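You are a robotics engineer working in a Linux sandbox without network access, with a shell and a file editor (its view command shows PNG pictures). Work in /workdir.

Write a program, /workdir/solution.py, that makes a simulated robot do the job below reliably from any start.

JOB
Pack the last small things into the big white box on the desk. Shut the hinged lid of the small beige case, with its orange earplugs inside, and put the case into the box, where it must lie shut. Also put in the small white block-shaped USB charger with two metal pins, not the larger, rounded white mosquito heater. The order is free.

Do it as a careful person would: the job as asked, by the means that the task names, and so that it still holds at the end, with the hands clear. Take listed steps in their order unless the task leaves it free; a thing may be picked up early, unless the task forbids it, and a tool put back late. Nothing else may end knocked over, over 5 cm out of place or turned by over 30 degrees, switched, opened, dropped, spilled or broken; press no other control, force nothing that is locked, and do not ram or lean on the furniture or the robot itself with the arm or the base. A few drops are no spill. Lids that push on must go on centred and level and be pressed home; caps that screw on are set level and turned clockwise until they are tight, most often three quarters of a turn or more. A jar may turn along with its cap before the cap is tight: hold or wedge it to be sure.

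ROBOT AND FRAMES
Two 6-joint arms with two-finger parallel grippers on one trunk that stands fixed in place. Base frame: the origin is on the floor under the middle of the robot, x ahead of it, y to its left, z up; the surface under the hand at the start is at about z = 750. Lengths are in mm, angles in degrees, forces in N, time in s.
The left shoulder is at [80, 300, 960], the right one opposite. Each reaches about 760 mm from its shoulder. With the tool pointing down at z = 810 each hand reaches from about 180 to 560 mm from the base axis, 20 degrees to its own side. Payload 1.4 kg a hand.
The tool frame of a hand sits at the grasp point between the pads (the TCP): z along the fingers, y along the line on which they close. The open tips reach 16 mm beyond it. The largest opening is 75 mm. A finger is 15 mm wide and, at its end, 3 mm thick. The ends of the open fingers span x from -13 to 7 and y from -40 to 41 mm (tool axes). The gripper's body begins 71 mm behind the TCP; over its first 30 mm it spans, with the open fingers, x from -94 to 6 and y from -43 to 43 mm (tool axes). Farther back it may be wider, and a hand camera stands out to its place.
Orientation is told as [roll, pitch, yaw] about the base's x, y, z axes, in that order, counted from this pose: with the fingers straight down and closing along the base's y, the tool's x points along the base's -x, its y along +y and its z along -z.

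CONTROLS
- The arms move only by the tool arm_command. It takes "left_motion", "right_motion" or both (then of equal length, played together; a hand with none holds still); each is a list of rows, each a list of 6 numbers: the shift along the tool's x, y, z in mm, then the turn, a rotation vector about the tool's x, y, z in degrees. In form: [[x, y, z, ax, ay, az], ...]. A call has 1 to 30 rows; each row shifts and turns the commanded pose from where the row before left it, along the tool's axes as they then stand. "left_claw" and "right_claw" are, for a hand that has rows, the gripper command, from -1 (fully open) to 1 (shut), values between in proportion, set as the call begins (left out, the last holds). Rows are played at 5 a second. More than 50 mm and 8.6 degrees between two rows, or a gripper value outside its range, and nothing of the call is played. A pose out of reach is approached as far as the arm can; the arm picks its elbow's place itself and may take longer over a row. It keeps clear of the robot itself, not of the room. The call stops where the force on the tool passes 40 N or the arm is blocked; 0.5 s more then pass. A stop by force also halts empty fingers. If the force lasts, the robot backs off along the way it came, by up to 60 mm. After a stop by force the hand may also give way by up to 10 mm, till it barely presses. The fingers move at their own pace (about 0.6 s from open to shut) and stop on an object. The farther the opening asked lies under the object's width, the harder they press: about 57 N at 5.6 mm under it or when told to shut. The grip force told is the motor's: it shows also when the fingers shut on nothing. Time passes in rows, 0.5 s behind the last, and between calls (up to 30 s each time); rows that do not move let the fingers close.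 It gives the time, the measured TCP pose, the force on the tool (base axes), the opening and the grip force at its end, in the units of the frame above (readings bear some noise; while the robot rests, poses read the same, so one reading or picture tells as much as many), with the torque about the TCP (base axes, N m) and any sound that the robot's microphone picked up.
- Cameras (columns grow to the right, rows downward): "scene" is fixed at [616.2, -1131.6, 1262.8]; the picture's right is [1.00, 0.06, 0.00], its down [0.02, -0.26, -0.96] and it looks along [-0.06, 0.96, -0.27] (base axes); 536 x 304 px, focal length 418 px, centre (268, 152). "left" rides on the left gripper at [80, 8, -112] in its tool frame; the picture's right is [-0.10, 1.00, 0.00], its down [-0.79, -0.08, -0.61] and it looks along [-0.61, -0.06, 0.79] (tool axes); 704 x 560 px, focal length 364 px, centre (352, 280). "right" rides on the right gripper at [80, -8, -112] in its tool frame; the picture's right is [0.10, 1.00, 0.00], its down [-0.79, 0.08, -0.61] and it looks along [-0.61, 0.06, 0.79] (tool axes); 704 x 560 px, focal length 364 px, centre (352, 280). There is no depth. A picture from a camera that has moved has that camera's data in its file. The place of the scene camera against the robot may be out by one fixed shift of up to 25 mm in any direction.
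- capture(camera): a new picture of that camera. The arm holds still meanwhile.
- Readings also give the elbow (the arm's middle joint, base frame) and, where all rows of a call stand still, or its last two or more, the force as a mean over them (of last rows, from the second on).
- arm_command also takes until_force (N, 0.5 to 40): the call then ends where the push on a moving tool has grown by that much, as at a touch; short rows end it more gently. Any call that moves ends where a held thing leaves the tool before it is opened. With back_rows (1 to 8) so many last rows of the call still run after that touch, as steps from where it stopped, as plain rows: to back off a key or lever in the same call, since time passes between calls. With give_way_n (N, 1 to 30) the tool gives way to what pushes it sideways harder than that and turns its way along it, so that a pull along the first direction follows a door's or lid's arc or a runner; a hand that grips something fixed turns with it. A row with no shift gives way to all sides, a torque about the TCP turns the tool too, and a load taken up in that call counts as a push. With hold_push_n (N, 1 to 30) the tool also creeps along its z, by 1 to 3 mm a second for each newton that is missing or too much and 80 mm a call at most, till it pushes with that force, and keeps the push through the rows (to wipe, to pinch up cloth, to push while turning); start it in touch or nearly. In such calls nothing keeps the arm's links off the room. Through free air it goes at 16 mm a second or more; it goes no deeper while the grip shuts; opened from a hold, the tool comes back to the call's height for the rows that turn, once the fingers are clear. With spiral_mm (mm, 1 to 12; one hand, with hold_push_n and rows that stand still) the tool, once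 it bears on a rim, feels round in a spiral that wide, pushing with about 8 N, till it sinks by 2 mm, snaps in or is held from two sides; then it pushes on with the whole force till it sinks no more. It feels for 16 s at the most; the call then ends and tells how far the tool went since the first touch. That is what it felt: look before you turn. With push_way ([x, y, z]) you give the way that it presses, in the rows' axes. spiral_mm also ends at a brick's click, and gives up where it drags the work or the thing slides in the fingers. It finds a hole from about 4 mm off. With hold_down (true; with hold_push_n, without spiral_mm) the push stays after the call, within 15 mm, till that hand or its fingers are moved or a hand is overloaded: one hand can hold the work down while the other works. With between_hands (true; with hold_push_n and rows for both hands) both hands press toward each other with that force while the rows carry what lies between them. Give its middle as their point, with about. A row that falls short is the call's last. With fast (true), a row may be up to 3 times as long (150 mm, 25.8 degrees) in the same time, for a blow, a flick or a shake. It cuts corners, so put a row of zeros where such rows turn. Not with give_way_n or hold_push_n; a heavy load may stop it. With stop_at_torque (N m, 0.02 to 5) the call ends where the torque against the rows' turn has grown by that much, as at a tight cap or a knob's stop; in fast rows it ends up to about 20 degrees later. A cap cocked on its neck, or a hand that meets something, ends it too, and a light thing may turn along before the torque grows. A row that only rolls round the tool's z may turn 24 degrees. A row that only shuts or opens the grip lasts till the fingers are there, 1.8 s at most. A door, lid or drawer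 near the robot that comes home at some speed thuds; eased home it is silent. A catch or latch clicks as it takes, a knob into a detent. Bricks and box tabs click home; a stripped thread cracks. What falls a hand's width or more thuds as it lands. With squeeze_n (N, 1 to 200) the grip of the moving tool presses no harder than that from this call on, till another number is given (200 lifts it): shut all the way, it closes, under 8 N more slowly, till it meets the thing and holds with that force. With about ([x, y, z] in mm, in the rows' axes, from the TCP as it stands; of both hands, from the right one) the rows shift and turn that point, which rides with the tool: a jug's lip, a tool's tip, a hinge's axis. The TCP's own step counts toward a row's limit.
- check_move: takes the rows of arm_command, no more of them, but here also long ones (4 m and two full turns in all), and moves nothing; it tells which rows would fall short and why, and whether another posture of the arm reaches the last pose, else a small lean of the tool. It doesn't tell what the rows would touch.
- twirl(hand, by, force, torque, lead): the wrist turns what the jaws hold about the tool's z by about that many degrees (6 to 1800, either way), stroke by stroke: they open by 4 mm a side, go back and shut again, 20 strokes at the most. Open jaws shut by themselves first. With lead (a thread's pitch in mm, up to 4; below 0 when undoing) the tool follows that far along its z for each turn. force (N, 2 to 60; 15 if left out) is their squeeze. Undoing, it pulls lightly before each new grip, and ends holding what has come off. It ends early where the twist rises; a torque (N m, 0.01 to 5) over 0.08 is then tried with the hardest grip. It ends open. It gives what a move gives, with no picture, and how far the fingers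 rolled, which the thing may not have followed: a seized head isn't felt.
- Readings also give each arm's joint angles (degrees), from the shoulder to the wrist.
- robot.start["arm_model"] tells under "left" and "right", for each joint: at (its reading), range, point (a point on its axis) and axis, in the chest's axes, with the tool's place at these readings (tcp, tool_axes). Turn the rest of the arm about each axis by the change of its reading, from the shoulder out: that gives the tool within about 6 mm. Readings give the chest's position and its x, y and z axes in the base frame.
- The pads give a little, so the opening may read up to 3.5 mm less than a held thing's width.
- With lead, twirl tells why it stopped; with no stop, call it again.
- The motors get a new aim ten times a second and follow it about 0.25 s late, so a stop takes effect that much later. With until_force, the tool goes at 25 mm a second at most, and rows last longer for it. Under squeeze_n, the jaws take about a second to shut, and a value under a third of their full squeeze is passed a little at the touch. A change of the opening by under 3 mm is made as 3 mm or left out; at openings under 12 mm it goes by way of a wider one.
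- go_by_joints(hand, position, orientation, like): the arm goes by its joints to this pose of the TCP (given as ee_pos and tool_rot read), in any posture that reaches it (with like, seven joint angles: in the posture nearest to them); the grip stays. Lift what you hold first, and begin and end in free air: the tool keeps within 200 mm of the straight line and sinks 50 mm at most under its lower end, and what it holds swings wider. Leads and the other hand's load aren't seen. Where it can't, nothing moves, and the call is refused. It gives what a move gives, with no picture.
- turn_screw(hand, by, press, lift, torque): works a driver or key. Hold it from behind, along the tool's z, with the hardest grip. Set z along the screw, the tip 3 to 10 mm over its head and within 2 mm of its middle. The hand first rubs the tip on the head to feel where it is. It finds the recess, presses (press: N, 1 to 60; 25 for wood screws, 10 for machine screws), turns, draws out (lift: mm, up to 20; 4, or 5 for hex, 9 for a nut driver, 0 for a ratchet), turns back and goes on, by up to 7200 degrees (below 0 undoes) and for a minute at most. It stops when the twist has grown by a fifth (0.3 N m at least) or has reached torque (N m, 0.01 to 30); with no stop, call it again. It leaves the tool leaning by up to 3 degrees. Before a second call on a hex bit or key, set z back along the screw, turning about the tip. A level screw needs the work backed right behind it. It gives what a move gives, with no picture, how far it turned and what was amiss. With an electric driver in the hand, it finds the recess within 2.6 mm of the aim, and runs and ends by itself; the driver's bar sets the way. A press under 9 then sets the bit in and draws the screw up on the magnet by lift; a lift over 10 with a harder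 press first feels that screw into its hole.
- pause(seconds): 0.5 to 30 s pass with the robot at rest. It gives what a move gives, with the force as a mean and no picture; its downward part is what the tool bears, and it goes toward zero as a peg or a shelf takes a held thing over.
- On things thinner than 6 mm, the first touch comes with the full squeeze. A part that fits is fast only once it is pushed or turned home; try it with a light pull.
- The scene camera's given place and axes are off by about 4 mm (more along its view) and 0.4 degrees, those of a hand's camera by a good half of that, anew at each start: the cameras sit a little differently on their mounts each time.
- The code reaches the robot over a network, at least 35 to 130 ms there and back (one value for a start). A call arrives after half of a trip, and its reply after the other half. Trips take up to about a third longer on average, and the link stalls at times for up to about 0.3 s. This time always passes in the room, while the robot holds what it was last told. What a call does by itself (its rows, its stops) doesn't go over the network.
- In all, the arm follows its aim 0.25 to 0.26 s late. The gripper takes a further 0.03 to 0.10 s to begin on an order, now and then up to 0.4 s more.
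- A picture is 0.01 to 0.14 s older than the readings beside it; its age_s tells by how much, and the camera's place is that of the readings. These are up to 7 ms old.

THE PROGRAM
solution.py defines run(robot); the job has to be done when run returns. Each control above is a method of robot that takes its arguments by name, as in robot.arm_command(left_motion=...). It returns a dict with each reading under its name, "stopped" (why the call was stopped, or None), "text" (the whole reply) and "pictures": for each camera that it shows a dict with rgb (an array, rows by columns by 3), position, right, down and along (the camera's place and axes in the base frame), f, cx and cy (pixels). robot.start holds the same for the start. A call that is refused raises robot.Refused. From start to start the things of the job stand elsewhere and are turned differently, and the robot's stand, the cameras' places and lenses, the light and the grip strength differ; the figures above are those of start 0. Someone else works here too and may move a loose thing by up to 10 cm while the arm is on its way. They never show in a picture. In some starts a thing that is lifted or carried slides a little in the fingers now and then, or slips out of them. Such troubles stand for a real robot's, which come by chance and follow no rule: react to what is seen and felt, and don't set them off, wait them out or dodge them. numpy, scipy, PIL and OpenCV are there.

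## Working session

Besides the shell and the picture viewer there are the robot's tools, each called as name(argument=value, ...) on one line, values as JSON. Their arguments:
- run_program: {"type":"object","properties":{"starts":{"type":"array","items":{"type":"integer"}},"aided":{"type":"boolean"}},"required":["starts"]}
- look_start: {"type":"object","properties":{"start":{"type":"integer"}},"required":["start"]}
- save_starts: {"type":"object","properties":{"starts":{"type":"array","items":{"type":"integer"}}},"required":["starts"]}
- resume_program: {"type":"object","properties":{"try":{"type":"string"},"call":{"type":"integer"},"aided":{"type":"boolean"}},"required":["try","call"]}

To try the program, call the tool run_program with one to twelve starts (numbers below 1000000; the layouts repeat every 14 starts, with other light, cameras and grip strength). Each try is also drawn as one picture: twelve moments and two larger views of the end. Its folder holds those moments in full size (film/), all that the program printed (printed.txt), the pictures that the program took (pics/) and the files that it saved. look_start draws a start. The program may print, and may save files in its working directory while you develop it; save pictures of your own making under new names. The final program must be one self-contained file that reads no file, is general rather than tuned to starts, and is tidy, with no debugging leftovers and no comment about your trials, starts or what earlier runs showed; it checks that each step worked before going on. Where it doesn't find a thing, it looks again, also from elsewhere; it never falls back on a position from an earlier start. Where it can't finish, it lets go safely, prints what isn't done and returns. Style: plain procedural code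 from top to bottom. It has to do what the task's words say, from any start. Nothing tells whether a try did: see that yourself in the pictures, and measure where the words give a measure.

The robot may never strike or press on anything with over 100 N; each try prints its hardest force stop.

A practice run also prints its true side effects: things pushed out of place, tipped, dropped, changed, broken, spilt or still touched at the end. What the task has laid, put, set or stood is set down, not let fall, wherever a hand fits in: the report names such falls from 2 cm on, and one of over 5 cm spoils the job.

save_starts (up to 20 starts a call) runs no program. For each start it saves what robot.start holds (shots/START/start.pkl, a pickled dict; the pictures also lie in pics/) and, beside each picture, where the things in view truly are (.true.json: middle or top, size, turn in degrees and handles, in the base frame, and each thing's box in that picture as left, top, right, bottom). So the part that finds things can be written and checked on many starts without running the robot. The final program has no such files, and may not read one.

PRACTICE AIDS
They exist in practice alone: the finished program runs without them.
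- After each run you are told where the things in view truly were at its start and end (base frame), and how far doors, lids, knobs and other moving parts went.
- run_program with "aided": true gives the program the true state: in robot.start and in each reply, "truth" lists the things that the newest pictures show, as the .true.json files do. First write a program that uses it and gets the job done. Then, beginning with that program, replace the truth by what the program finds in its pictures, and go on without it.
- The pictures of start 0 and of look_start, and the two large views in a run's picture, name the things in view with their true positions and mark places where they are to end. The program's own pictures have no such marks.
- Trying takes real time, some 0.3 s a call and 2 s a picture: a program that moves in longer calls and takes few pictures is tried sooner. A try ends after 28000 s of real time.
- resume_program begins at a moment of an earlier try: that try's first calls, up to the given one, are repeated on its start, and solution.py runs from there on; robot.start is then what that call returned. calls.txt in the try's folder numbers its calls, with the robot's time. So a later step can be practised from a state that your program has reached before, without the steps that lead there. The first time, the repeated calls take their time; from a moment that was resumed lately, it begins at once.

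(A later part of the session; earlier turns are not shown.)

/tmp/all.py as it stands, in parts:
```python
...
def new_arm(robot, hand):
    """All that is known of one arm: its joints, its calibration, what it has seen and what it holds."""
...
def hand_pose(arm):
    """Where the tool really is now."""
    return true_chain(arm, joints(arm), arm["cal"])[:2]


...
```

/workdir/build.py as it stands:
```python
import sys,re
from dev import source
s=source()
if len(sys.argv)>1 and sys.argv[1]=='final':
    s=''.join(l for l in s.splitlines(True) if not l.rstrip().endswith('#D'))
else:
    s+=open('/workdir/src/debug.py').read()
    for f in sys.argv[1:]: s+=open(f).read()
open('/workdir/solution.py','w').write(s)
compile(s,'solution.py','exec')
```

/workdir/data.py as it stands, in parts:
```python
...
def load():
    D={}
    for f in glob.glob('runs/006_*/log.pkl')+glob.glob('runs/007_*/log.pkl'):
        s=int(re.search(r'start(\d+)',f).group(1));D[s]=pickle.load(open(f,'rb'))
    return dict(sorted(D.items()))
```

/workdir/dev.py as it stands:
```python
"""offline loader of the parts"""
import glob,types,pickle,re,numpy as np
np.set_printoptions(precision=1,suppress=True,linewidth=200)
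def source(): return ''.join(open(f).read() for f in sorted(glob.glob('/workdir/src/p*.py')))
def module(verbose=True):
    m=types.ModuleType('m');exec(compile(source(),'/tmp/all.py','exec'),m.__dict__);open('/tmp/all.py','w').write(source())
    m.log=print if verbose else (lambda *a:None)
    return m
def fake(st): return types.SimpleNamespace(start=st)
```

View /workdir/runs/038_start132/film.png

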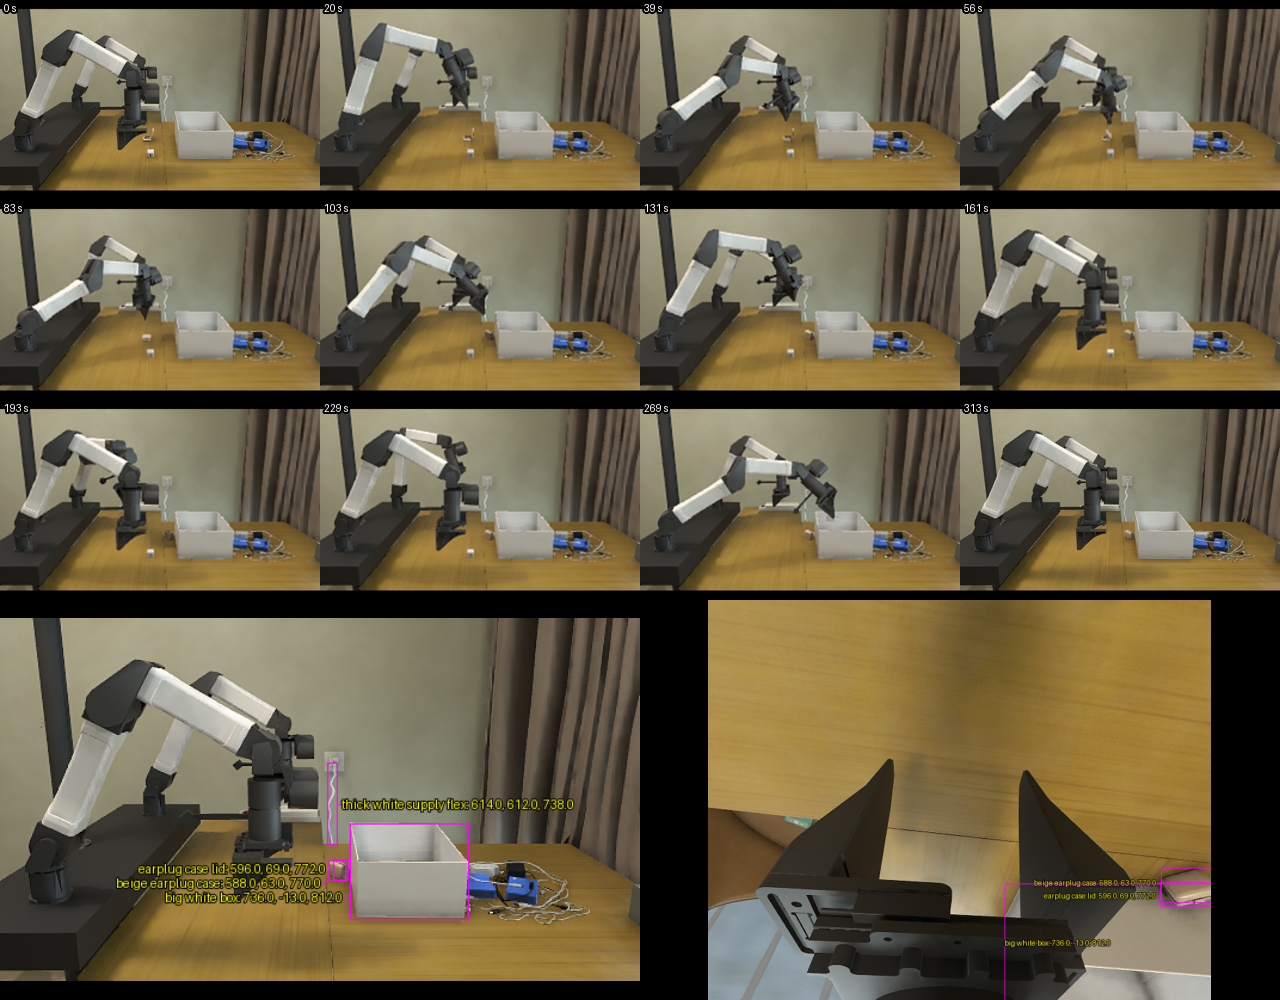

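```bash
cd /workdir && ls runs/035_start111 runs/038_start132; grep -n "left the tool" -B8 -A1 runs/035_start111/log.txt | cut -c1-200; cat x5.py x6.py | head -120
```

```text
runs/035_start111:
calls.txt
dump.pkl
film
film.png
log.txt
peeks.pkl
pics
printed.txt
solution.py

runs/038_start132:
calls.txt
dump.pkl
film
film.png
log.txt
peeks.pkl
pics
printed.txt
solution.py
133-  settle [-0.7 -0.6 -0.5] 0.7 [-0.   0.1 -0.2  0.  -0.1 -0.1] [ 1.  1.  1. -1.  1.  1.] [0. 0. 0. 0. 0. 0.]
134-   >45 t76 [488.7  47.6 766.5] F [0. 0. 2.] w 74.4 0.1   
135-  settle [-2.1 -1.4 -2.5] 2.5 [-0.1 -0.  -0.4 -0.1 -0.  -0.2] [ 1.  1.  1. -1.  1.  1.] [0. 0. 0. 0. 0. 0.]
136-   >46 t78 [488.7  47.6 766.5] F [-0. -1.  2.] w 53.3 32.2   
137-   >47 t79 [488.9  47.9 766.7] F [-1. -2.  2.] w 53.3 32.3   
138-   >48 t81 [489.8  47.6 824. ] F [ 2.  1. -2.] w 53.3 32.0   
139-  spot [721. -52. 793.] [21. 81. 28. 17. 99. 16.  0.] -0.0
140- travel hop [0. 0.] 16.0 46.0 [602. -60. 979.]
141:   >49 t84 [557.8  -0.5 901.9] F [-3. -3. -0.] w 17.5 0.0   stopped in row 5 (right hand): the held thing left the tool; the commanded pose is now the measured one
142-  spot [721. -52. 793.] [21. 81. 28. 17. 99. 16.  0.] -0.0
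--
176-   >60 t106 [577.7  16.4 797.1] F [-2. -3.  1.] w 74.9 0.2   
177-  settle [-3.7 -1.7 -4.7] 4.7 [-0.1 -0.  -0.6 -0.3 -0.1 -0.1] [ 1.  1.  1. -1.  1.  1.] [0. 0. 0. 0. 0. 0.]
178-   >61 t108 [581.9  18.3 801.4] F [-6. -4.  2.] w 74.9 0.0   
179-  settle [ 0.5  0.2 -0.5] 0.5 [-0.  -0.1  0.   0.2 -0.1 -0.1] [ 1.  1. -1. -1.  1.  1.] [-0.1 -0.  -0.1 -0.3 -0.1 -0.1]
180-   >62 t109 [581.6  18.8 771.3] F [0. 1. 1.] w 74.9 0.1   
181-  settle [0.1 0.6 1.5] 1.5 [-0.1  0.2 -0.3  0.4 -0.1 -0.1] [ 1.  1.  1. -1.  1.  1.] [-0.1 -0.  -0.1 -0.3 -0.1 -0.1]
182-   >63 t111 [581.9  17.7 770.2] F [-0.  1.  2.] w 53.3 32.4   
183-   >64 t113 [581.9  17.7 770.2] F [-1. -0.  3.] w 53.3 32.2   
184:   >65 t115 [581.8  20.2 820.6] F [-3. -3.  1.] w 23.5 0.1   stopped in row 7 (right hand): the held thing left the tool; the commanded pose is now the measured one
185- place [0. 0. 0.] 24.0

import glob
def which(robot):
    def gap(k):
        st = pickle.load(open("/workdir/shots/%d/start.pkl" % k, "rb"))
        return sum(np.abs(cv2.blur(np.float32(st["pictures"][c]["rgb"]), (9, 9)) - cv2.blur(np.float32(robot.start["pictures"][c]["rgb"]), (9, 9))).mean() for c in ("scene", "right", "left"))
    return min(SCEN, key=gap)
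def stage(arm, name, dx, dy, dyaw):
    global plan_grip
    real = plan_grip
    thing = examine(arm, name)
    c = on_desk(thing["state"][:3])[0]; T = turn(UP, dyaw)
    path, width = real(arm, dict(thing, state=thing["state"] + [dx, dy, dyaw, 0, 0]), True)
    p, R = true_chain(arm, path, arm["cal"])[:2]
    src, ok = solve(arm, (p - c - [dx, dy, 0]) @ T + c, T.T @ R, path)
    plan_grip = lambda *a, **k: (src, width)
    got = pick_up(arm, name, thing, True)
    plan_grip = real
    global free_place
    rf = free_place; free_place = lambda *a: (path, np.array([dx, dy, 0])); set_down(arm); free_place = rf
    log("STAGED", name, ok.all(), got)
job = main
def main(robot):
    global new_arm, sight_rim, lower_in, pick_up, push_lid
    s = which(robot); sc = SCEN[s]; print("scenario", sc)
    arms = {h: new_arm(robot, h) for h in ("left", "right")}
    if sc[0] in arms:
        a = arms[sc[0]]; survey(a)
        for mv in sc[1:]: stage(a, *mv)
        park(a)
        orig = new_arm
        def new_arm(robot, hand):
            b = orig(robot, hand)
            for k in ("reply", "aim", "goal", "slack"): b[k] = arms[hand][k]
            return b
    elif sc[0] == "drop":
        left = dict(sc[1]); real = sight_rim
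        def sight_rim(arm, spot):
            name = "case" if grip_width(arm) > 40 else "charger"
            if name in left:
                foot, h, _ = near_wall(arm); d = left.pop(name)
                q = way_in(spot)[0] if d is None else solve(arm, foot + turn(UP, h) @ d, tool_axes(20, 41))[0]
                travel(arm, q); set_grip(arm, grip_width(arm) + 8); set_grip(arm, 0); log("DROPPED", name)
                return False
            return real(arm, spot)
    elif sc[0] == "fetch":
        global plan_grip, plan_lid, fetch
        block = set(sc[1:]); g, l, ft = plan_grip, plan_lid, fetch
        blocked = lambda arm, t: arm["hand"] == "right" and t["shape"].split()[-1] in block
        plan_grip = lambda arm, t, rough=False: None if blocked(arm, t) else g(arm, t, rough)
        plan_lid = lambda arm, t: None if blocked(arm, t) else l(arm, t)
        def fetch(arm, helper, name):
            block.discard(name); log("FETCH"); return ft(arm, helper, name)
    elif sc[0] == "tip":
        left = dict(sc[1]); rp = pick_up
        def pick_up(arm, name, thing, rough=False):
            global plan_grip
            if name not in left: return rp(arm, name, thing, rough)
            want, xy = left.pop(name)
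            got = rp(arm, name, thing)
            if not got: return False
            p0, R0 = true_chain(arm, arm["taken"][2][-1], arm["cal"])[:2]
            local = R0.T @ np.array(want, float)
            g = np.mgrid[-170:180:15, -50:130:10, -80:81:10].reshape(3, -1); R = tool_axes(*g)
            order = np.argsort(-(R @ local)[:, 2])[:2500]; R = R[order]; best = None
            for z in (28, 40, 60, 90, 130):
                q, ok = solve(arm, np.r_[xy, DESK + z] - R @ PAD, R)
                good = np.nonzero(ok & (q[:, 2] > 45))[0]; good = good[clearance(arm, q[good], 70) > 12] if len(good) else good
                if len(good):
                    k = good[0]; up = (R[k] @ local)[2] - z / 1000
                    if best is None or up > best[0]: best = (up, z, q[k], g[:, order[k]])
            log("TIP", best)
            if travel(arm, best[2]): settle(arm); release(arm)
            set_down(arm); return False
    elif sc[0] == "fool":
        left = {"pick_up case": 1, "pick_up charger": 1, "lid": 1}; rp, rl = pick_up, push_lid
        def pick_up(arm, name, thing, rough=False):
            if left.pop("pick_up " + name, 0):
                thing = arm["things"][name] = dict(thing, state=thing["state"] + sc[1]); log("FOOLED")
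            return rp(arm, name, thing, rough)
        def push_lid(arm, case, plan):
            if left.pop("lid", 0):
                case = arm["things"]["case"] = dict(case, state=case["state"] + sc[1]); plan = plan_lid(arm, case); log("FOOLED")
            return rl(arm, case, plan)
    log("JOB")
    job(robot)
SCEN = {4: ("tip", {"case": ((0, 0, -1), (450, -50)), "charger": ((0, 1, 0), (450, -200))}),
  8: ("tip", {"case": ((1, 0, 0), (450, -50)), "charger": ((0, 1, 0), (480, -130))}), 9: ("tip", {"case": ((0, 1, 0), (470, -30)), "charger": ((1, 0, 0), (470, -200))})}
```

```bash
cd /workdir && cat src/p3_things.py
```

```text
# ---------------------------------------------------------------- the case and the charger

def rounded_block(size, corner, top, foot):
    """Points on the surface of a block that stands on the origin and has rounded edges."""
    points = []
    for radius, height, sense in ((top, size[2] - top, 1), (foot, foot, -1)):
        for rise in np.radians([0, 30, 60, 90]):
            out = max(corner - radius * (1 - np.cos(rise)), 0)
            for k, (sx, sy) in enumerate(((1, 1), (-1, 1), (-1, -1), (1, -1))):
                for a in np.radians([0, 30, 60, 90]) + k * np.pi / 2:
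                    points.append([sx * (size[0] / 2 - corner) + out * np.cos(a),
                                   sy * (size[1] / 2 - corner) + out * np.sin(a),
                                   height + sense * radius * np.sin(rise)])
    return np.array(points)


TRAY_POINTS = rounded_block(TRAY, 7.5, 7, 8)
LID_POINTS = rounded_block(LID, 4, 1.5, 1.5) + [0.5, 0, TRAY[2] + 0.5] - HINGE
SIZES = {"case": (TRAY[0], TRAY[1], TRAY[2] + LID[2]), "charger": BLOCK,
         "upright charger": (BLOCK[2], BLOCK[1], BLOCK[0])}
BLOCK_POINTS = {shape: rounded_block(SIZES[shape], 3, 3, 3) for shape in ("charger", "upright charger")}


def bodies_of(shape, state):
    """The convex parts of a thing at state (x, y, yaw, lid angle, height). The hinge is on the +x side."""
    origin, axes = on_desk(state[:3])
    if shape == "case":
        parts = [TRAY_POINTS, LID_POINTS @ turn((0, 1, 0), state[3]).T + HINGE]
    else:
        parts = [BLOCK_POINTS[shape]]
    return np.array(parts) @ axes.T + origin + state[4] * UP


def trace_thing(view, camera, shape, state, reach):
    """Finds the step from wood to pale along a thing's outline.

    Gives rows of (part, two model points, share between them, normal, offset), the number of
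    outline samples that were in view, and the number of all of them.
    """
    pixels = project(view, camera, bodies_of(shape, state)).astype(np.float32)
    hulls = [cv2.convexHull(part, returnPoints=False)[:, 0] for part in pixels]
    offsets = np.arange(-reach, reach + 0.1, 0.5)
    marks, shown, whole = [np.zeros((0, 7))], 0, 0
    for k, hull in enumerate(hulls):
        corners = pixels[k, hull]
        sides = np.roll(corners, -1, 0) - corners
        lengths = np.linalg.norm(sides, axis=1) + 1e-6
        ends = np.r_[0, np.cumsum(lengths)]
        run = np.linspace(0, ends[-1], 80, endpoint=False)
        side = np.searchsorted(ends, run, "right") - 1
        share = (run - ends[side]) / lengths[side]
        at = corners[side] + share[:, None] * sides[side]
        normal = np.c_[-sides[side, 1], sides[side, 0]] / lengths[side, None]
        outer = np.ones(len(run), bool)
        if len(hulls) > 1:
            other = pixels[1 - k, hulls[1 - k]]
            outer = np.array([cv2.pointPolygonTest(other, (float(u), float(v)), True) < -1 for u, v in at])
        usable = outer & (sample(view["clear"], at) > 0.99)
        whole, shown = whole + outer.sum(), shown + usable.sum()
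        if not usable.any():
            continue
        wood = max(view["wood"], np.median(sample(view["blue"], at - (reach + 3) * normal)[usable]))
        grid = at[:, None] + offsets[:, None] * normal[:, None]
        step = sample(view["rgb"], grid + normal[:, None]) - sample(view["rgb"], grid - normal[:, None])
        step = step[..., 2] - np.exp(wood) * step[..., 1]
        step = np.maximum(step, 0) * sample(view["clear"], grid)
        best = (step * (1 - 0.4 * (offsets / reach) ** 2)).argmax(1)
        weight = np.maximum(step - 0.6 * step[np.arange(len(best)), best][:, None], 0)
        weight = weight * (np.abs(offsets - offsets[best][:, None]) <= 2) + 1e-9
        edge = at + ((weight @ offsets) / weight.sum(1))[:, None] * normal
        usable &= sample(view["blue"], edge + 2.5 * normal) - sample(view["blue"], edge - 2.5 * normal) > 0.12
        marks.append(np.c_[np.full(len(run), k), hull[side], np.roll(hull, -1)[side], share, normal,
                           (edge * normal).sum(1)][usable])
    return np.concatenate(marks), shown, whole


def outline_errors(view, camera, shape, state, marks):
    pixels = project(view, camera, bodies_of(shape, state))
    part, a, b = marks[:, :3].T.astype(int)
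    share = marks[:, 3:4]
    return ((pixels[part, a] * (1 - share) + pixels[part, b] * share) * marks[:, 4:6]).sum(1) - marks[:, 6]


def fit_thing(view, camera, shape, start):
    """Fits a thing's outline to the picture; its score is the share of the outline that is met."""
    def errors(x):
        return np.r_[outline_errors(view, camera, shape, x, marks), (x - start) / [15, 15, 15, 30, 0.4],
                     x[3] - np.clip(x[3], -3, 118)]

    state = start
    scale = max(1.0, 0.5 * view["f"] / np.linalg.norm(on_desk(state[:3])[0] - camera[0]))
    for reach in (7, 4, 3, 2):
        marks, shown, whole = trace_thing(view, camera, shape, state, reach * scale)
        if len(marks) < 20:
            return {"shape": shape, "state": state, "score": 0.0}
        state = least_squares(errors, state, loss="cauchy", f_scale=reach * scale / 2.5, max_nfev=12).x
    met = (np.abs(errors(state)[:len(marks)]) < scale).sum()
    return {"shape": shape, "state": state, "score": met / max(shown, 0.8 * whole) * (abs(state[4]) < 12)}


def desk_point(view, camera, pixel, height):
    """Where a pixel's ray is at a height over the desk."""
    ray = np.r_[(pixel - view["centre"]) / view["f"], 1] @ camera[1]
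    return camera[0] + ray * (DESK + height - camera[0][2]) / min(ray[2], -1e-3)


def guess_things(view, camera, blob):
    """For each shape, the states whose silhouettes overlap a blob best."""
    rows, columns = np.nonzero(blob)
    middle = np.array([columns.mean(), rows.mean()])
    window = np.s_[max(rows.min() - 60, 0):rows.max() + 60, max(columns.min() - 60, 0):columns.max() + 60]
    corner = np.array([window[1].start, window[0].start])
    blob, clear = blob[window], view["clear"][window] > 0
    guesses = []
    for shape, lids, sweep in (("case", (0,), 180), ("case", (30, 60, 100), 360), ("charger", (0,), 180),
                               ("upright charger", (0,), 90)):
        tries = []
        for lid in lids:
            for yaw in range(0, sweep, 15):
                state = np.r_[desk_point(view, camera, middle, 13)[:2], yaw, lid, 0]
                for _ in range(2):
                    mask = np.zeros(blob.shape, np.uint8)
                    for part in project(view, camera, bodies_of(shape, state)) - corner:
                        cv2.fillConvexPoly(mask, cv2.convexHull(np.int32(np.rint(np.clip(part, -5000, 5000)))), 1)
                    mask = (mask > 0) & clear
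                    match = (mask & blob).sum() / (mask | blob).sum()
                    if mask.any():
                        centroid = np.argwhere(mask).mean(0)[::-1] + corner
                        state[:2] += (desk_point(view, camera, middle, 13) - desk_point(view, camera, centroid, 13))[:2]
                tries.append((match, state))
        tries.sort(key=lambda item: -item[0])
        guesses += [(match, shape, state) for match, state in tries[:3] if match > 0.55]
    return guesses


def pale_patches(view, camera):
    """Masks of sharp-edged patches about as large as a thing. Glare pales the wood, so several levels are tried."""
    window = np.ones((7, 7), np.uint8)
    sharp = (cv2.morphologyEx(view["blue"], cv2.MORPH_GRADIENT, window) > 0.17) & (cv2.erode(view["clear"], window) > 0)
    blue = np.where((view["clear"] > 0) & (view["rgb"][..., 1] > 18), view["blue"], view["wood"])
    blue = cv2.GaussianBlur(np.float32(blue), (0, 0), 1)
    patches = []
    for level in view["wood"] + np.arange(0.24, 0.8, 0.07):
        pale = cv2.morphologyEx(np.uint8(blue > level), cv2.MORPH_OPEN, window[:3, :3])
        pale = cv2.morphologyEx(pale, cv2.MORPH_CLOSE, cv2.getStructuringElement(cv2.MORPH_ELLIPSE, (9, 9)))
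        for contour in cv2.findContours(pale, cv2.RETR_LIST, cv2.CHAIN_APPROX_NONE)[0]:
            point = desk_point(view, camera, contour[:, 0].mean(0), 13)
            area = -cv2.contourArea(contour, True) * ((point - camera[0]) @ camera[1][2] / view["f"]) ** 2
            if (200 < point[0] < 800 and abs(point[1]) < 550 and 450 < area < 7000
                    and sharp[contour[:, 0, 1], contour[:, 0, 0]].mean() > 0.6):
                patch = cv2.drawContours(np.zeros_like(pale), [contour], 0, 1, -1) > 0
                if all((patch & other).sum() < 0.75 * other.sum() for other in patches):
                    patches.append(patch)
    return patches


def overlap(one, other):
    """Whether two fits lie too close together to be different things."""
    return np.linalg.norm(one["state"][:2] - other["state"][:2]) < 32


def find_things(arm, view):
    """The case and the charger, as far as this view shows them on the desk outside the box.

    A small, far outline is easily met by chance, so it has to fit better.
    """
    camera = camera_of(arm, view)
    origin, axes = on_desk(arm["boxes"][-1])
    box = np.concatenate([CORNERS * BOX / 2, CORNERS * BOX / 2 + BOX[2] * UP])
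    box = np.linspace(box[:, None], box[None], 9).reshape(-1, 3) @ axes.T + origin
    box = box[(box - camera[0]) @ camera[1][2] > 20]
    view["clear"] = view["free"] * ~cover(view, camera, [box] if len(box) else [], 4)
    fits, explained = [], np.zeros(view["clear"].shape, bool)
    for patch in pale_patches(view, camera):
        if explained[patch].mean() < 0.5:
            tries = [dict(fit_thing(view, camera, shape, state), match=match)
                     for match, shape, state in guess_things(view, camera, patch)]
            log("  blob", np.round(desk_point(view, camera, np.argwhere(patch).mean(0)[::-1], 13)[:2]), [(f["shape"][:4], round(float(f["match"]), 2), round(float(f["score"]), 2)) for f in sorted(tries, key=lambda f: -f["score"])[:4]])  #D
            explained |= patch & any(fit["score"] > 0.75 for fit in tries)
            near = np.linalg.norm(desk_point(view, camera, np.argwhere(patch).mean(0)[::-1], 13) - camera[0]) < 470
            fits += [fit for fit in tries if fit["score"] > (0.6 if near else 0.8)]
    found = {}
    for fit in sorted(fits, key=lambda fit: -fit["score"] - 0.5 * fit["match"]):
        if not any(overlap(fit, other) for other in found.values()):
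            found.setdefault(fit["shape"].split()[-1], fit)
    return found
```

```bash
cd /workdir && printf '\nAHEAD = 0.0\n' > x10.py && python3 build.py x10.py && python3 - <<'E'
import pickle
for d,c in (('runs/038_start132',50),('runs/035_start111',49),('runs/035_start111',65)):
    st,D=pickle.load(open(d+'/dump.pkl','rb'))
    print({k:v for k,v in D[c-1][3].items() if not k.startswith(('left','chest'))})
E
```

```text
{'stopped': 'stopped in row 5 (right hand): the held thing left the tool; the commanded pose is now the measured one', 'time_s': 103.5, 'right_ee_pos': [553.3, -2.9, 914.4], 'right_tool_rot': [10.4, -44.9, -8.9], 'right_wrist_force': [-4.5, -3.1, -1.1], 'right_ft_torque': [-0.03, 0.01, -0.06], 'right_grip_width': 0.0, 'right_grip_force': 13.9, 'right_joint angles': [34.7, 41.4, 0.0, 71.9, 24.7, 110.4, 31.4], 'right_elbow': [220.1, -189.1, 1158.0], "right joints allow a turn about the tool's z of": [80.0, -150.0], 'stopped in row 5 (right hand)': 'the held thing left the tool; the commanded pose is now the measured one'}
{'stopped': 'stopped in row 5 (right hand): the held thing left the tool; the commanded pose is now the measured one', 'time_s': 84.2, 'right_ee_pos': [553.4, -5.4, 895.7], 'right_tool_rot': [5.6, -45.0, -6.9], 'right_wrist_force': [-2.7, -2.6, -0.3], 'right_ft_torque': [0.02, -0.04, 0.03], 'right_grip_width': 17.5, 'right_grip_force': 0.0, 'right_joint angles': [35.4, 44.1, 0.0, 70.9, 25.2, 113.7, 31.3], 'right_elbow': [225.8, -181.9, 1149.9], "right joints allow a turn about the tool's z of": [80.0, -150.0], 'stopped in row 5 (right hand)': 'the held thing left the tool; the commanded pose is now the measured one'}
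{'stopped': 'stopped in row 7 (right hand): the held thing left the tool; the commanded pose is now the measured one', 'time_s': 115.1, 'right_ee_pos': [577.2, 14.5, 814.5], 'right_tool_rot': [-1.5, -47.4, -1.0], 'right_wrist_force': [-2.8, -3.3, 0.8], 'right_ft_torque': [0.0, -0.02, -0.01], 'right_grip_width': 23.5, 'right_grip_force': 0.1, 'right_joint angles': [37.1, 58.8, 0.0, 63.6, 17.9, 118.3, 28.3], 'right_elbow': [256.0, -152.0, 1096.8], "right joints allow a turn about the tool's z of": [90.0, -150.0], 'stopped in row 7 (right hand)': 'the held thing left the tool; the commanded pose is now the measured one'}
```

run_program(starts=[111,132], aided=true)

```text
start 111: the program ran to its end; ended at 223 s after 122 calls; force stops 0; side effects: beige earplug case was let fall 4 cm into its place; picture: runs/039_start111/film.png
truly, at the start (base frame, mm): earplug case lid middle [508.0, 50.0, 785.0], turned to 100.0 degrees (shut 0.0, open 115.0); beige earplug case middle [480.0, 50.0, 757.0], turned -90.0 degrees; big white box middle [736.0, -13.0, 812.0], turned -91.0 degrees; white usb charger middle [500.0, -130.0, 763.0], turned -89.0 degrees; orange earplug middle [474.0, 50.0, 759.0], turned 0.0 degrees; orange earplug middle [486.0, 50.0, 759.0], turned -179.0 degrees; cap of the body lotion tube middle [637.0, -95.0, 767.0], turned -91.0 degrees; white tube of body lotion middle [690.0, -95.0, 760.0], turned -91.0 degrees; broad white shoe cloth carton middle [735.0, -136.0, 762.0], turned -91.0 degrees; pale pouch with a shower cap middle [686.0, -49.0, 759.0]; thick white supply flex middle [614.0, 612.0, 738.0]
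truly, at the end (base frame, mm): earplug case lid middle [738.0, -53.0, 777.0], turned to -0.0 degrees (shut 0.0, open 115.0); beige earplug case middle [734.0, -53.0, 767.0], turned -89.0 degrees; big white box middle [733.0, -14.0, 812.0], turned -91.0 degrees; white usb charger middle [715.0, -124.0, 785.0], turned 120.0 degrees; cap of the body lotion tube middle [635.0, -95.0, 767.0], turned -91.0 degrees; white tube of body lotion middle [688.0, -96.0, 760.0], turned -91.0 degrees; broad white shoe cloth carton middle [732.0, -136.0, 762.0], turned -91.0 degrees; pale pouch with a shower cap middle [687.0, -51.0, 758.0]; thick white supply flex middle [614.0, 612.0, 738.0]; orange earplug middle [739.0, -53.0, 767.0], turned -26.0 degrees; orange earplug middle [745.0, -60.0, 765.0], turned 160.0 degrees
truly, parts that move: earplug case lid turns from 0 (shut) to 115 (open) degrees: 100 at the start, -0 to 100 on the way, -0 at the end; red switch of the socket block turns from -12 (shut) to 12 (open) degrees: -12 at the start, -12 to -12 on the way, -12 at the end
The charger and the shut case are in the box.

start 132: the program ran to its end; ended at 241 s after 125 calls; force stops 0; side effects: none; picture: runs/039_start132/film.png
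truly, at the start (base frame, mm): earplug case lid middle [508.0, 50.0, 785.0], turned to 100.0 degrees (shut 0.0, open 115.0); beige earplug case middle [480.0, 50.0, 757.0], turned -90.0 degrees; big white box middle [736.0, -13.0, 812.0], turned -91.0 degrees; white usb charger middle [500.0, -130.0, 763.0], turned -89.0 degrees; orange earplug middle [474.0, 50.0, 759.0], turned 0.0 degrees; orange earplug middle [486.0, 50.0, 759.0], turned -179.0 degrees; thick white supply flex middle [614.0, 612.0, 738.0]
truly, at the end (base frame, mm): earplug case lid middle [705.0, -59.0, 781.0], turned to -0.0 degrees (shut 0.0, open 115.0); beige earplug case middle [707.0, -56.0, 771.0], turned -83.0 degrees; big white box middle [736.0, -13.0, 812.0], turned -91.0 degrees; orange earplug middle [704.0, -67.0, 769.0], turned 73.0 degrees; thick white supply flex middle [614.0, 612.0, 738.0]; orange earplug middle [698.0, -58.0, 772.0], turned 1.0 degrees
truly, parts that move: earplug case lid turns from 0 (shut) to 115 (open) degrees: 100 at the start, -0 to 100 on the way, -0 at the end; red switch of the socket block turns from -12 (shut) to 12 (open) degrees: -12 at the start, -12 to -12 on the way, -12 at the end
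The charger and the shut case are in the box.
```

```bash
cd /workdir && python3 build.py && cat > t44.py <<'E'
"""the held thing in the tool frame, call by call (aided runs)"""
from dev import *
import sys
m=module(False)
for d in sys.argv[1:]:
    st,D=pickle.load(open(d+'/dump.pkl','rb'));arm=m.new_arm(fake(st),'right');print(d)
    n=0
    for i,x in enumerate(D):
        if x[0]=='look':
            if x[1]=='right': arm['cal'],arm['boxes']=x[2],x[3]
            continue
        if x[1]!='right': continue
        r=x[3];arm['reply']=r
        if r['right_grip_force']>20 and r['right_grip_width']>40 or (r['stopped'] and 'left the' in r['stopped']):
            t=[t for t in r.get('truth',[]) if 'beige' in t['name']]
            p,R=m.hand_pose(arm)
            if t and (n<8 or n%4==0): print(i+1,'t%.0f'%r['time_s'],p.round(),'in tool',((np.array(t[0]['centre'])-p)@R).round(1),'yaw %.0f tilt %.0f'%(t[0]['yaw'],t[0]['tilt']),'w',r['right_grip_width'],(r['stopped'] or '')[:40])
            n+=1
E
python3 t44.py runs/039_*
```

```text
runs/039_start111
46 t74 [476.  52. 767.] in tool [10.2 -1.4  3.2] yaw -97 tilt 0 w 53.3 
47 t76 [476.  52. 767.] in tool [10.2 -1.4  3.2] yaw -97 tilt 0 w 53.3 
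48 t78 [476.  52. 824.] in tool [10.7 -2.1  4.3] yaw -97 tilt 0 w 53.3 
49 t81 [600. -61. 976.] in tool [9.5 3.2 3.6] yaw -85 tilt 9 w 53.3 
50 t83 [600. -61. 976.] in tool [9.5 3.2 3.6] yaw -85 tilt 9 w 53.3 
52 t89 [692. -65. 941.] in tool [14.   1.4 -1.5] yaw -84 tilt 9 w 53.3 
53 t90 [692. -65. 941.] in tool [14.   1.4 -1.5] yaw -84 tilt 9 w 53.3 
55 t93 [706. -61. 934.] in tool [17.4 -0.8 -4.2] yaw -83 tilt 10 w 53.3 
56 t95 [706. -61. 934.] in tool [17.4 -0.8 -4.2] yaw -83 tilt 10 w 53.3 
60 t102 [722. -55. 867.] in tool [14.9 -2.  -6.7] yaw -83 tilt 11 w 53.3 
64 t108 [724. -54. 811.] in tool [12.6 -1.8 -8.7] yaw -83 tilt 11 w 53.3 
runs/039_start132
46 t93 [462.  48. 765.] in tool [-3.5  3.3 15. ] yaw -93 tilt 0 w 53.2 
47 t94 [462.  48. 765.] in tool [-3.5  3.3 15. ] yaw -93 tilt 0 w 53.2 
48 t97 [462.  48. 823.] in tool [-2.4  3.2 15.8] yaw -93 tilt 0 w 53.2 
49 t100 [573. -63. 962.] in tool [-2.   3.7 16.3] yaw -89 tilt 11 w 53.2 
50 t102 [573. -64. 962.] in tool [-1.6  4.6 16.2] yaw -89 tilt 11 w 53.2 
52 t108 [665. -68. 935.] in tool [-2.6  4.4 16.7] yaw -89 tilt 8 w 53.2 
53 t110 [665. -68. 935.] in tool [-2.6  4.4 16.7] yaw -89 tilt 8 w 53.2 
55 t113 [671. -66. 920.] in tool [-2.   3.5 15.8] yaw -89 tilt 8 w 53.2 
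56 t114 [671. -66. 920.] in tool [-2.   3.5 15.8] yaw -89 tilt 8 w 53.2 
60 t121 [688. -62. 843.] in tool [-3.   4.  14.7] yaw -89 tilt 8 w 53.2 
64 t127 [695. -60. 798.] in tool [-3.2  4.4 13.9] yaw -89 tilt 8 w 53.2 
```

run_program(starts=[111,132], aided=true)

```text
start 111: the program ran to its end; ended at 229 s after 124 calls; force stops 0; side effects: beige earplug case was let fall 3 cm into its place; picture: runs/040_start111/film.png
truly, at the start (base frame, mm): earplug case lid middle [508.0, 50.0, 785.0], turned to 100.0 degrees (shut 0.0, open 115.0); beige earplug case middle [480.0, 50.0, 757.0], turned -90.0 degrees; big white box middle [736.0, -13.0, 812.0], turned -91.0 degrees; white usb charger middle [500.0, -130.0, 763.0], turned -89.0 degrees; orange earplug middle [474.0, 50.0, 759.0], turned 0.0 degrees; orange earplug middle [486.0, 50.0, 759.0], turned -179.0 degrees; cap of the body lotion tube middle [637.0, -95.0, 767.0], turned -91.0 degrees; white tube of body lotion middle [690.0, -95.0, 760.0], turned -91.0 degrees; broad white shoe cloth carton middle [735.0, -136.0, 762.0], turned -91.0 degrees; pale pouch with a shower cap middle [686.0, -49.0, 759.0]; thick white supply flex middle [614.0, 612.0, 738.0]
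truly, at the end (base frame, mm): earplug case lid middle [710.0, -22.0, 780.0], turned to -0.0 degrees (shut 0.0, open 115.0); beige earplug case middle [711.0, -24.0, 770.0], turned -127.0 degrees; big white box middle [736.0, -13.0, 812.0], turned -91.0 degrees; white usb charger middle [726.0, -124.0, 785.0], turned 117.0 degrees; cap of the body lotion tube middle [637.0, -97.0, 767.0], turned -89.0 degrees; white tube of body lotion middle [690.0, -96.0, 760.0], turned -89.0 degrees; broad white shoe cloth carton middle [735.0, -136.0, 762.0], turned -91.0 degrees; thick white supply flex middle [614.0, 612.0, 738.0]; pale pouch with a shower cap middle [689.0, -48.0, 760.0]; orange earplug middle [703.0, -23.0, 770.0], turned -67.0 degrees; orange earplug middle [708.0, -11.0, 769.0], turned 123.0 degrees
truly, parts that move: earplug case lid turns from 0 (shut) to 115 (open) degrees: 100 at the start, -0 to 100 on the way, -0 at the end; red switch of the socket block turns from -12 (shut) to 12 (open) degrees: -12 at the start, -12 to -12 on the way, -12 at the end
The charger and the shut case are in the box.

start 132: the program ran to its end; ended at 237 s after 122 calls; force stops 0; side effects: none; picture: runs/040_start132/film.png
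truly, at the start (base frame, mm): earplug case lid middle [508.0, 50.0, 785.0], turned to 100.0 degrees (shut 0.0, open 115.0); beige earplug case middle [480.0, 50.0, 757.0], turned -90.0 degrees; big white box middle [736.0, -13.0, 812.0], turned -91.0 degrees; white usb charger middle [500.0, -130.0, 763.0], turned -89.0 degrees; orange earplug middle [474.0, 50.0, 759.0], turned 0.0 degrees; orange earplug middle [486.0, 50.0, 759.0], turned -179.0 degrees; thick white supply flex middle [614.0, 612.0, 738.0]
truly, at the end (base frame, mm): earplug case lid middle [699.0, -58.0, 781.0], turned to -0.0 degrees (shut 0.0, open 115.0); beige earplug case middle [701.0, -56.0, 771.0], turned -87.0 degrees; big white box middle [736.0, -13.0, 812.0], turned -91.0 degrees; orange earplug middle [697.0, -65.0, 771.0], turned 7.0 degrees; orange earplug middle [690.0, -55.0, 772.0], turned -17.0 degrees; thick white supply flex middle [614.0, 612.0, 738.0]
truly, parts that move: earplug case lid turns from 0 (shut) to 115 (open) degrees: 100 at the start, -0 to 100 on the way, -0 at the end; red switch of the socket block turns from -12 (shut) to 12 (open) degrees: -12 at the start, -12 to -12 on the way, -12 at the end
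The charger and the shut case are in the box.
```

```bash
cd /workdir && python3 t44.py runs/040_*; python3 t44.py runs/034_* | cut -c1-110
```

```text
runs/040_start111
48 t81 [489.  48. 767.] in tool [18.4 -2.5 -6.8] yaw -97 tilt 0 w 53.3 
49 t82 [489.  48. 767.] in tool [18.4 -2.5 -6.8] yaw -97 tilt 0 w 53.3 
50 t85 [488.  48. 824.] in tool [17.6 -3.4 -5.4] yaw -97 tilt 0 w 53.3 
51 t88 [601. -60. 975.] in tool [16.5  2.5 -5.9] yaw -85 tilt 8 w 53.3 
52 t90 [601. -60. 975.] in tool [16.5  2.5 -5.9] yaw -85 tilt 8 w 53.3 
54 t96 [694. -63. 946.] in tool [ 22.3  -0.7 -12.7] yaw -84 tilt 11 w 53.3 
55 t98 [695. -64. 950.] in tool [ 18.8   1.2 -13.1] yaw -84 tilt 11 w 53.3 
57 t101 [706. -60. 927.] in tool [ 21.6  -0.7 -14.2] yaw -83 tilt 13 w 53.3 
58 t102 [705. -60. 927.] in tool [ 22.8  -0.9 -13.3] yaw -83 tilt 13 w 53.3 
62 t109 [720. -55. 853.] in tool [ 19.6  -0.9 -15.9] yaw -83 tilt 14 w 53.3 
66 t114 [725. -55. 810.] in tool [ 18.6  -0.  -14.5] yaw -83 tilt 17 w 53.3 
runs/040_start132
49 t98 [476.  49. 769.] in tool [8. 3. 7.] yaw -91 tilt 0 w 53.3 
50 t100 [475.  49. 768.] in tool [7.4 3.5 7. ] yaw -91 tilt 0 w 53.3 
51 t102 [472.  47. 815.] in tool [7.5 2.7 9. ] yaw -91 tilt 1 w 53.3 
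52 t105 [572. -62. 965.] in tool [ 8.3  5.6 10.9] yaw -90 tilt 8 w 53.3 
53 t107 [572. -62. 965.] in tool [ 8.9  5.3 11.2] yaw -90 tilt 8 w 53.3 
55 t113 [665. -65. 937.] in tool [ 8.7  5.2 12.9] yaw -89 tilt 10 w 53.3 
56 t115 [665. -65. 936.] in tool [ 7.8  5.4 12.2] yaw -89 tilt 10 w 53.3 
58 t118 [673. -64. 920.] in tool [ 8.6  4.5 11.1] yaw -89 tilt 10 w 53.3 
59 t120 [673. -64. 920.] in tool [ 8.6  4.5 11.1] yaw -89 tilt 10 w 53.3 
63 t127 [690. -61. 840.] in tool [ 8.4  3.1 11.4] yaw -89 tilt 10 w 53.3 
67 t132 [693. -60. 795.] in tool [ 6.5  4.2 10.3] yaw -89 tilt 10 w 53.3 
runs/034_start58
47 t80 [456.  48. 765.] in tool [-5.   6.8 18.7] yaw -93 tilt 0 w 53.3 
48 t82 [456.  48. 765.] in tool [-5.   6.8 18.7] yaw -93 tilt 0 w 53.3 
49 t84 [458.  47. 825.] in tool [-1.6  5.9 18.3] yaw -93 tilt 0 w 53.3 
50 t87 [553. -61. 957.] in tool [-4.   7.6 14.4] yaw -90 tilt 13 w 53.3 
51 t89 [553. -61. 957.] in tool [-4.   7.6 14.4] yaw -90 tilt 13 w 53.3 
53 t93 [647. -68. 927.] in tool [ 1.7  6.1 11.8] yaw -90 tilt 9 w 53.3 
54 t94 [647. -68. 927.] in tool [ 1.5  5.1 11.7] yaw -90 tilt 9 w 53.3 
56 t99 [563. -61. 960.] in tool [-5.   5.2 16.6] yaw -90 tilt 12 w 53.3 
57 t100 [563. -61. 960.] in tool [-5.6  5.5 16.3] yaw -90 tilt 12 w 53.3 
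63 t110 [646. -67. 925.] in tool [ 1.5  5.2 11.7] yaw -90 tilt 9 w 53.3 
69 t123 [650. -68. 913.] in tool [7.8 3.2 6.8] yaw -90 tilt 9 w 53.3 
75 t136 [462.  51. 765.] in tool [-3.   3.8 13.8] yaw -92 tilt 0 w 53.3 
88 t165 [557. -60. 955.] in tool [-0.9  7.6 16.1] yaw -91 tilt 11 w 53.3 
94 t175 [664. -64. 910.] in tool [ 4.5  5.8 12.3] yaw -90 tilt 7 w 53.3 
98 t182 [678. -60. 857.] in tool [ 5.   4.9 12.4] yaw -90 tilt 7 w 53.3 
102 t188 [688. -58. 807.] in tool [7.  3.6 9.7] yaw -90 tilt 7 w 53.3 
runs/034_start59
46 t77 [481.  59. 767.] in tool [12.  -9.   1.1] yaw -96 tilt 0 w 53.4 
47 t78 [481.  60. 767.] in tool [12.2 -9.3  1. ] yaw -96 tilt 0 w 53.4 
48 t80 [479.  59. 823.] in tool [ 11.6 -10.8   1. ] yaw -96 tilt 0 w 53.4 
49 t84 [594. -44. 970.] in tool [14.1 -8.5 -1.3] yaw -85 tilt 9 w 53.4 
50 t86 [593. -44. 970.] in tool [12.3 -8.2 -1.1] yaw -85 tilt 9 w 53.4 
52 t92 [686. -46. 944.] in tool [ 10.9 -10.9  -3.2] yaw -84 tilt 10 w 53.4 
53 t94 [686. -46. 944.] in tool [ 10.9 -10.9  -3.2] yaw -84 tilt 10 w 53.4 
55 t96 [693. -45. 923.] in tool [ 12.7 -11.7  -3.6] yaw -84 tilt 10 w 53.4 
56 t98 [693. -45. 923.] in tool [ 12.7 -11.7  -3.6] yaw -84 tilt 10 w 53.4 
60 t105 [711. -39. 857.] in tool [ 13.  -12.4  -4.6] yaw -84 tilt 10 w 53.4 
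64 t110 [714. -37. 809.] in tool [ 12.3 -13.1  -5.4] yaw -84 tilt 10 w 53.4 
runs/034_start67
47 t79 [484.  60. 765.] in tool [12.9 -9.7 -2.2] yaw -94 tilt 0 w 53.1 
48 t80 [484.  60. 765.] in tool [12.9 -9.7 -2.2] yaw -94 tilt 0 w 53.1 
49 t82 [484.  61. 822.] in tool [13.5 -9.9 -1.4] yaw -94 tilt 0 w 53.1 
50 t86 [603. -44. 976.] in tool [12.7 -7.7 -3.6] yaw -83 tilt 9 w 53.1 
51 t88 [603. -44. 976.] in tool [12.7 -7.7 -3.6] yaw -83 tilt 9 w 53.1 
53 t94 [696. -47. 947.] in tool [ 15.8 -10.3  -9.4] yaw -82 tilt 12 w 53.1 
54 t96 [696. -47. 946.] in tool [ 15.5 -10.3  -9.8] yaw -82 tilt 12 w 53.1 
56 t99 [703. -48. 926.] in tool [ 16.  -10.4 -10.1] yaw -83 tilt 11 w 53.1 
57 t100 [703. -48. 926.] in tool [ 16.  -10.4 -10.1] yaw -83 tilt 11 w 53.1 
61 t107 [717. -42. 853.] in tool [ 15.6 -10.1 -13.3] yaw -83 tilt 12 w 53.1 
65 t113 [721. -40. 814.] in tool [ 13.6 -11.1 -13.2] yaw -82 tilt 13 w 53.1 
runs/034_start69
51 t87 [495.  49. 770.] in tool [21.2 -2.3 -6.6] yaw -94 tilt 0 w 53.2 
52 t88 [495.  49. 770.] in tool [21.2 -2.3 -6.6] yaw -94 tilt 0 w 53.2 
53 t90 [493.  47. 827.] in tool [21.7 -2.3 -6.3] yaw -94 tilt 0 w 53.2 
54 t94 [603. -56. 975.] in tool [21.5  2.2 -7.1] yaw -84 tilt 9 w 53.2 
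55 t96 [603. -56. 976.] in tool [22.3  2.  -6.5] yaw -84 tilt 9 w 53.2 
57 t102 [699. -57. 944.] in tool [ 28.7  -0.4 -12.3] yaw -83 tilt 12 w 53.2 
58 t104 [697. -58. 937.] in tool [ 24.3  -0.2 -12.8] yaw -83 tilt 12 w 53.2 
60 t106 [709. -54. 939.] in tool [ 26.2  -1.  -14.1] yaw -83 tilt 14 w 53.2 
61 t108 [709. -54. 939.] in tool [ 26.2  -1.  -14.1] yaw -83 tilt 14 w 53.2 
65 t115 [724. -49. 860.] in tool [ 25.8  -0.9 -15. ] yaw -82 tilt 17 w 52.9 
69 t121 [728. -48. 815.] in tool [ 28.5  -2.7 -20.5] yaw -83 tilt 16 w 52.9 
runs/034_start81
46 t78 [490.  58. 766.] in tool [ 15.3 -10.5  -5.6] yaw -94 tilt 0 w 53.2 
47 t79 [490.  58. 766.] in tool [ 15.3 -10.5  -5.6] yaw -94 tilt 0 w 53.2 
48 t81 [488.  58. 824.] in tool [ 16.6 -10.5  -2.8] yaw -94 tilt 4 w 53.2 
49 t84 [603. -45. 974.] in tool [16.  -6.9 -6.7] yaw -84 tilt 11 w 53.2 
50 t86 [604. -45. 975.] in tool [16.7 -7.2 -6.6] yaw -84 tilt 11 w 53.2 
52 t92 [697. -47. 946.] in tool [ 17.2  -8.6 -11.6] yaw -83 tilt 15 w 53.2 
53 t94 [697. -47. 946.] in tool [ 17.2  -8.6 -11.6] yaw -83 tilt 15 w 53.2 
55 t97 [703. -46. 925.] in tool [ 18.4  -9.8 -12.3] yaw -83 tilt 15 w 53.2 
56 t99 [704. -46. 928.] in tool [ 18.3  -9.2 -12.3] yaw -83 tilt 15 w 53.2 
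60 t105 [718. -41. 858.] in tool [ 18.2  -9.8 -15.4] yaw -83 tilt 15 w 53.2 
64 t110 [723. -39. 818.] in tool [ 17.9 -11.4 -16.9] yaw -83 tilt 16 w 53.2 
runs/034_start83
46 t73 [493.  51. 769.] in tool [19.5 -2.1 -6.6] yaw -94 tilt 0 w 53.3 
47 t74 [493.  51. 769.] in tool [19.5 -2.1 -6.6] yaw -94 tilt 0 w 53.3 
48 t76 [491.  51. 825.] in tool [20.1 -2.  -5.7] yaw -94 tilt 0 w 53.3 
49 t80 [606. -53. 977.] in tool [19.9  3.2 -6.4] yaw -84 tilt 9 w 53.3 
50 t82 [606. -53. 976.] in tool [19.1  3.4 -7. ] yaw -84 tilt 9 w 53.3 
52 t88 [699. -56. 949.] in tool [ 20.8   0.6 -11.2] yaw -82 tilt 12 w 53.3 
53 t90 [699. -56. 949.] in tool [ 20.8   0.6 -11.2] yaw -82 tilt 12 w 53.3 
55 t93 [703. -55. 923.] in tool [ 22.   -0.9 -12.3] yaw -82 tilt 11 w 53.3 
56 t94 [703. -55. 923.] in tool [ 21.7  -0.9 -12.7] yaw -82 tilt 11 w 53.3 
60 t101 [720. -50. 848.] in tool [ 20.6  -0.8 -14.1] yaw -82 tilt 12 w 53.3 
64 t106 [725. -48. 814.] in tool [ 21.6  -1.1 -15.6] yaw -82 tilt 12 w 53.3 
runs/034_start95
46 t79 [488.  57. 768.] in tool [17.4 -9.1 -3.1] yaw -94 tilt 0 w 53.2 
47 t80 [488.  57. 768.] in tool [17.4 -9.1 -3.1] yaw -94 tilt 0 w 53.2 
48 t82 [487.  57. 824.] in tool [ 18.1 -10.2  -2.7] yaw -94 tilt 0 w 53.2 
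49 t86 [601. -47. 976.] in tool [16.8 -5.2 -5.9] yaw -84 tilt 8 w 53.2 
50 t88 [601. -47. 976.] in tool [16.8 -5.2 -5.9] yaw -84 tilt 8 w 53.2 
52 t94 [695. -49. 946.] in tool [ 18.1  -9.5 -10.6] yaw -83 tilt 11 w 53.2 
53 t95 [695. -49. 946.] in tool [ 18.1  -9.5 -10.6] yaw -83 tilt 11 w 53.2 
55 t98 [703. -46. 930.] in tool [ 19.6 -10.5 -11.1] yaw -83 tilt 11 w 53.2 
56 t99 [704. -46. 931.] in tool [ 20.3 -10.6 -10.9] yaw -83 tilt 11 w 53.2 
60 t106 [720. -40. 856.] in tool [ 24.2 -13.2 -12.8] yaw -83 tilt 11 w 53.2 
64 t112 [720. -41. 808.] in tool [ 20.5 -10.3 -14. ] yaw -83 tilt 11 w 53.2 
runs/034_start97
46 t78 [486.  50. 768.] in tool [14.3 -1.7 -2.2] yaw -94 tilt 0 w 53.3 
47 t79 [486.  50. 768.] in tool [14.3 -1.7 -2.2] yaw -94 tilt 0 w 53.3 
48 t82 [486.  50. 824.] in tool [16.2 -2.6 -1.5] yaw -94 tilt 0 w 53.3 
49 t85 [601. -55. 975.] in tool [14.9  3.3 -2.8] yaw -85 tilt 8 w 53.3 
50 t87 [601. -55. 975.] in tool [14.9  3.3 -2.8] yaw -85 tilt 8 w 53.3 
52 t93 [694. -59. 945.] in tool [14.7  0.5 -8.3] yaw -84 tilt 10 w 53.3 
53 t94 [694. -59. 945.] in tool [15.6  0.4 -7.8] yaw -84 tilt 10 w 53.3 
55 t97 [702. -54. 928.] in tool [17.2 -1.4 -8. ] yaw -83 tilt 11 w 53.3 
56 t99 [702. -54. 928.] in tool [17.2 -1.3 -8. ] yaw -83 tilt 11 w 53.3 
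60 t106 [720. -49. 859.] in tool [ 17.   -1.2 -10.2] yaw -83 tilt 12 w 53.3 
64 t111 [724. -48. 814.] in tool [ 15.2   0.  -11.8] yaw -83 tilt 12 w 53.3 
```

```bash
cd /workdir && cat x9.py; sed -n 44,52p runs/038_start132/calls.txt; ls runs/038_start132/film
```

```text
def main(robot):
    import types
    st, D = pickle.load(open("/workdir/runs/035_start72/dump.pkl", "rb"))
    arm = new_arm(types.SimpleNamespace(start=st), "right"); arm["robot"] = robot
    x = [x for x in D[:113] if x[0] == "look"][-1]
    arm["cal"], arm["boxes"], arm["load"] = x[2], x[3], None
    arm["reply"] = robot.start; arm["aim"] = D[112][2]
    print(arm["range"].T, robot.start["text"][:260])
    print(robot.check_move(right_motion=[[0.0] * 6, [0, 0, -5, 0, 0, 0], [0, 0, 0, 0, 5, 0], [0, 0, 0, 0, -10, 0]])["text"][:700])
    def show(tag):
        r = arm["reply"]; p, R = chain(arm, arm["aim"])[:2]; p2, R2 = chain(arm, joints(arm))[:2]
        print(tag, joints(arm) - arm["aim"], p2 - p, rotation_vector(R.T @ R2), r["right_wrist_force"], r["right_ft_torque"], r["text"][:r["text"].find("time_s")][:200])
    show("down")
    set_grip(arm, 37.4); show("open")
    set_grip(arm, 37.4); show("open")
    send(arm, [arm["aim"] + [0, -1, 0.05, 1, 0, 0]], step=8.0); show("up")
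    set_grip(arm, 37.4); show("still")
    print(robot.check_move(right_motion=[[0.0] * 6, [0, 0, -5, 0, 0, 0]])["text"][:500])
44 89.8 s capture
45 92.4 s arm_command
46 94.0 s arm_command
47 96.2 s arm_command
48 97.7 s arm_command
49 99.9 s arm_command
50 103.5 s arm_command
51 106.3 s arm_command
52 106.5 s capture
00_0s.png
01_20s.png
02_39s.png
03_56s.png
04_83s.png
05_103s.png
06_131s.png
07_161s.png
08_193s.png
09_229s.png
10_269s.png
11_313s.png
```

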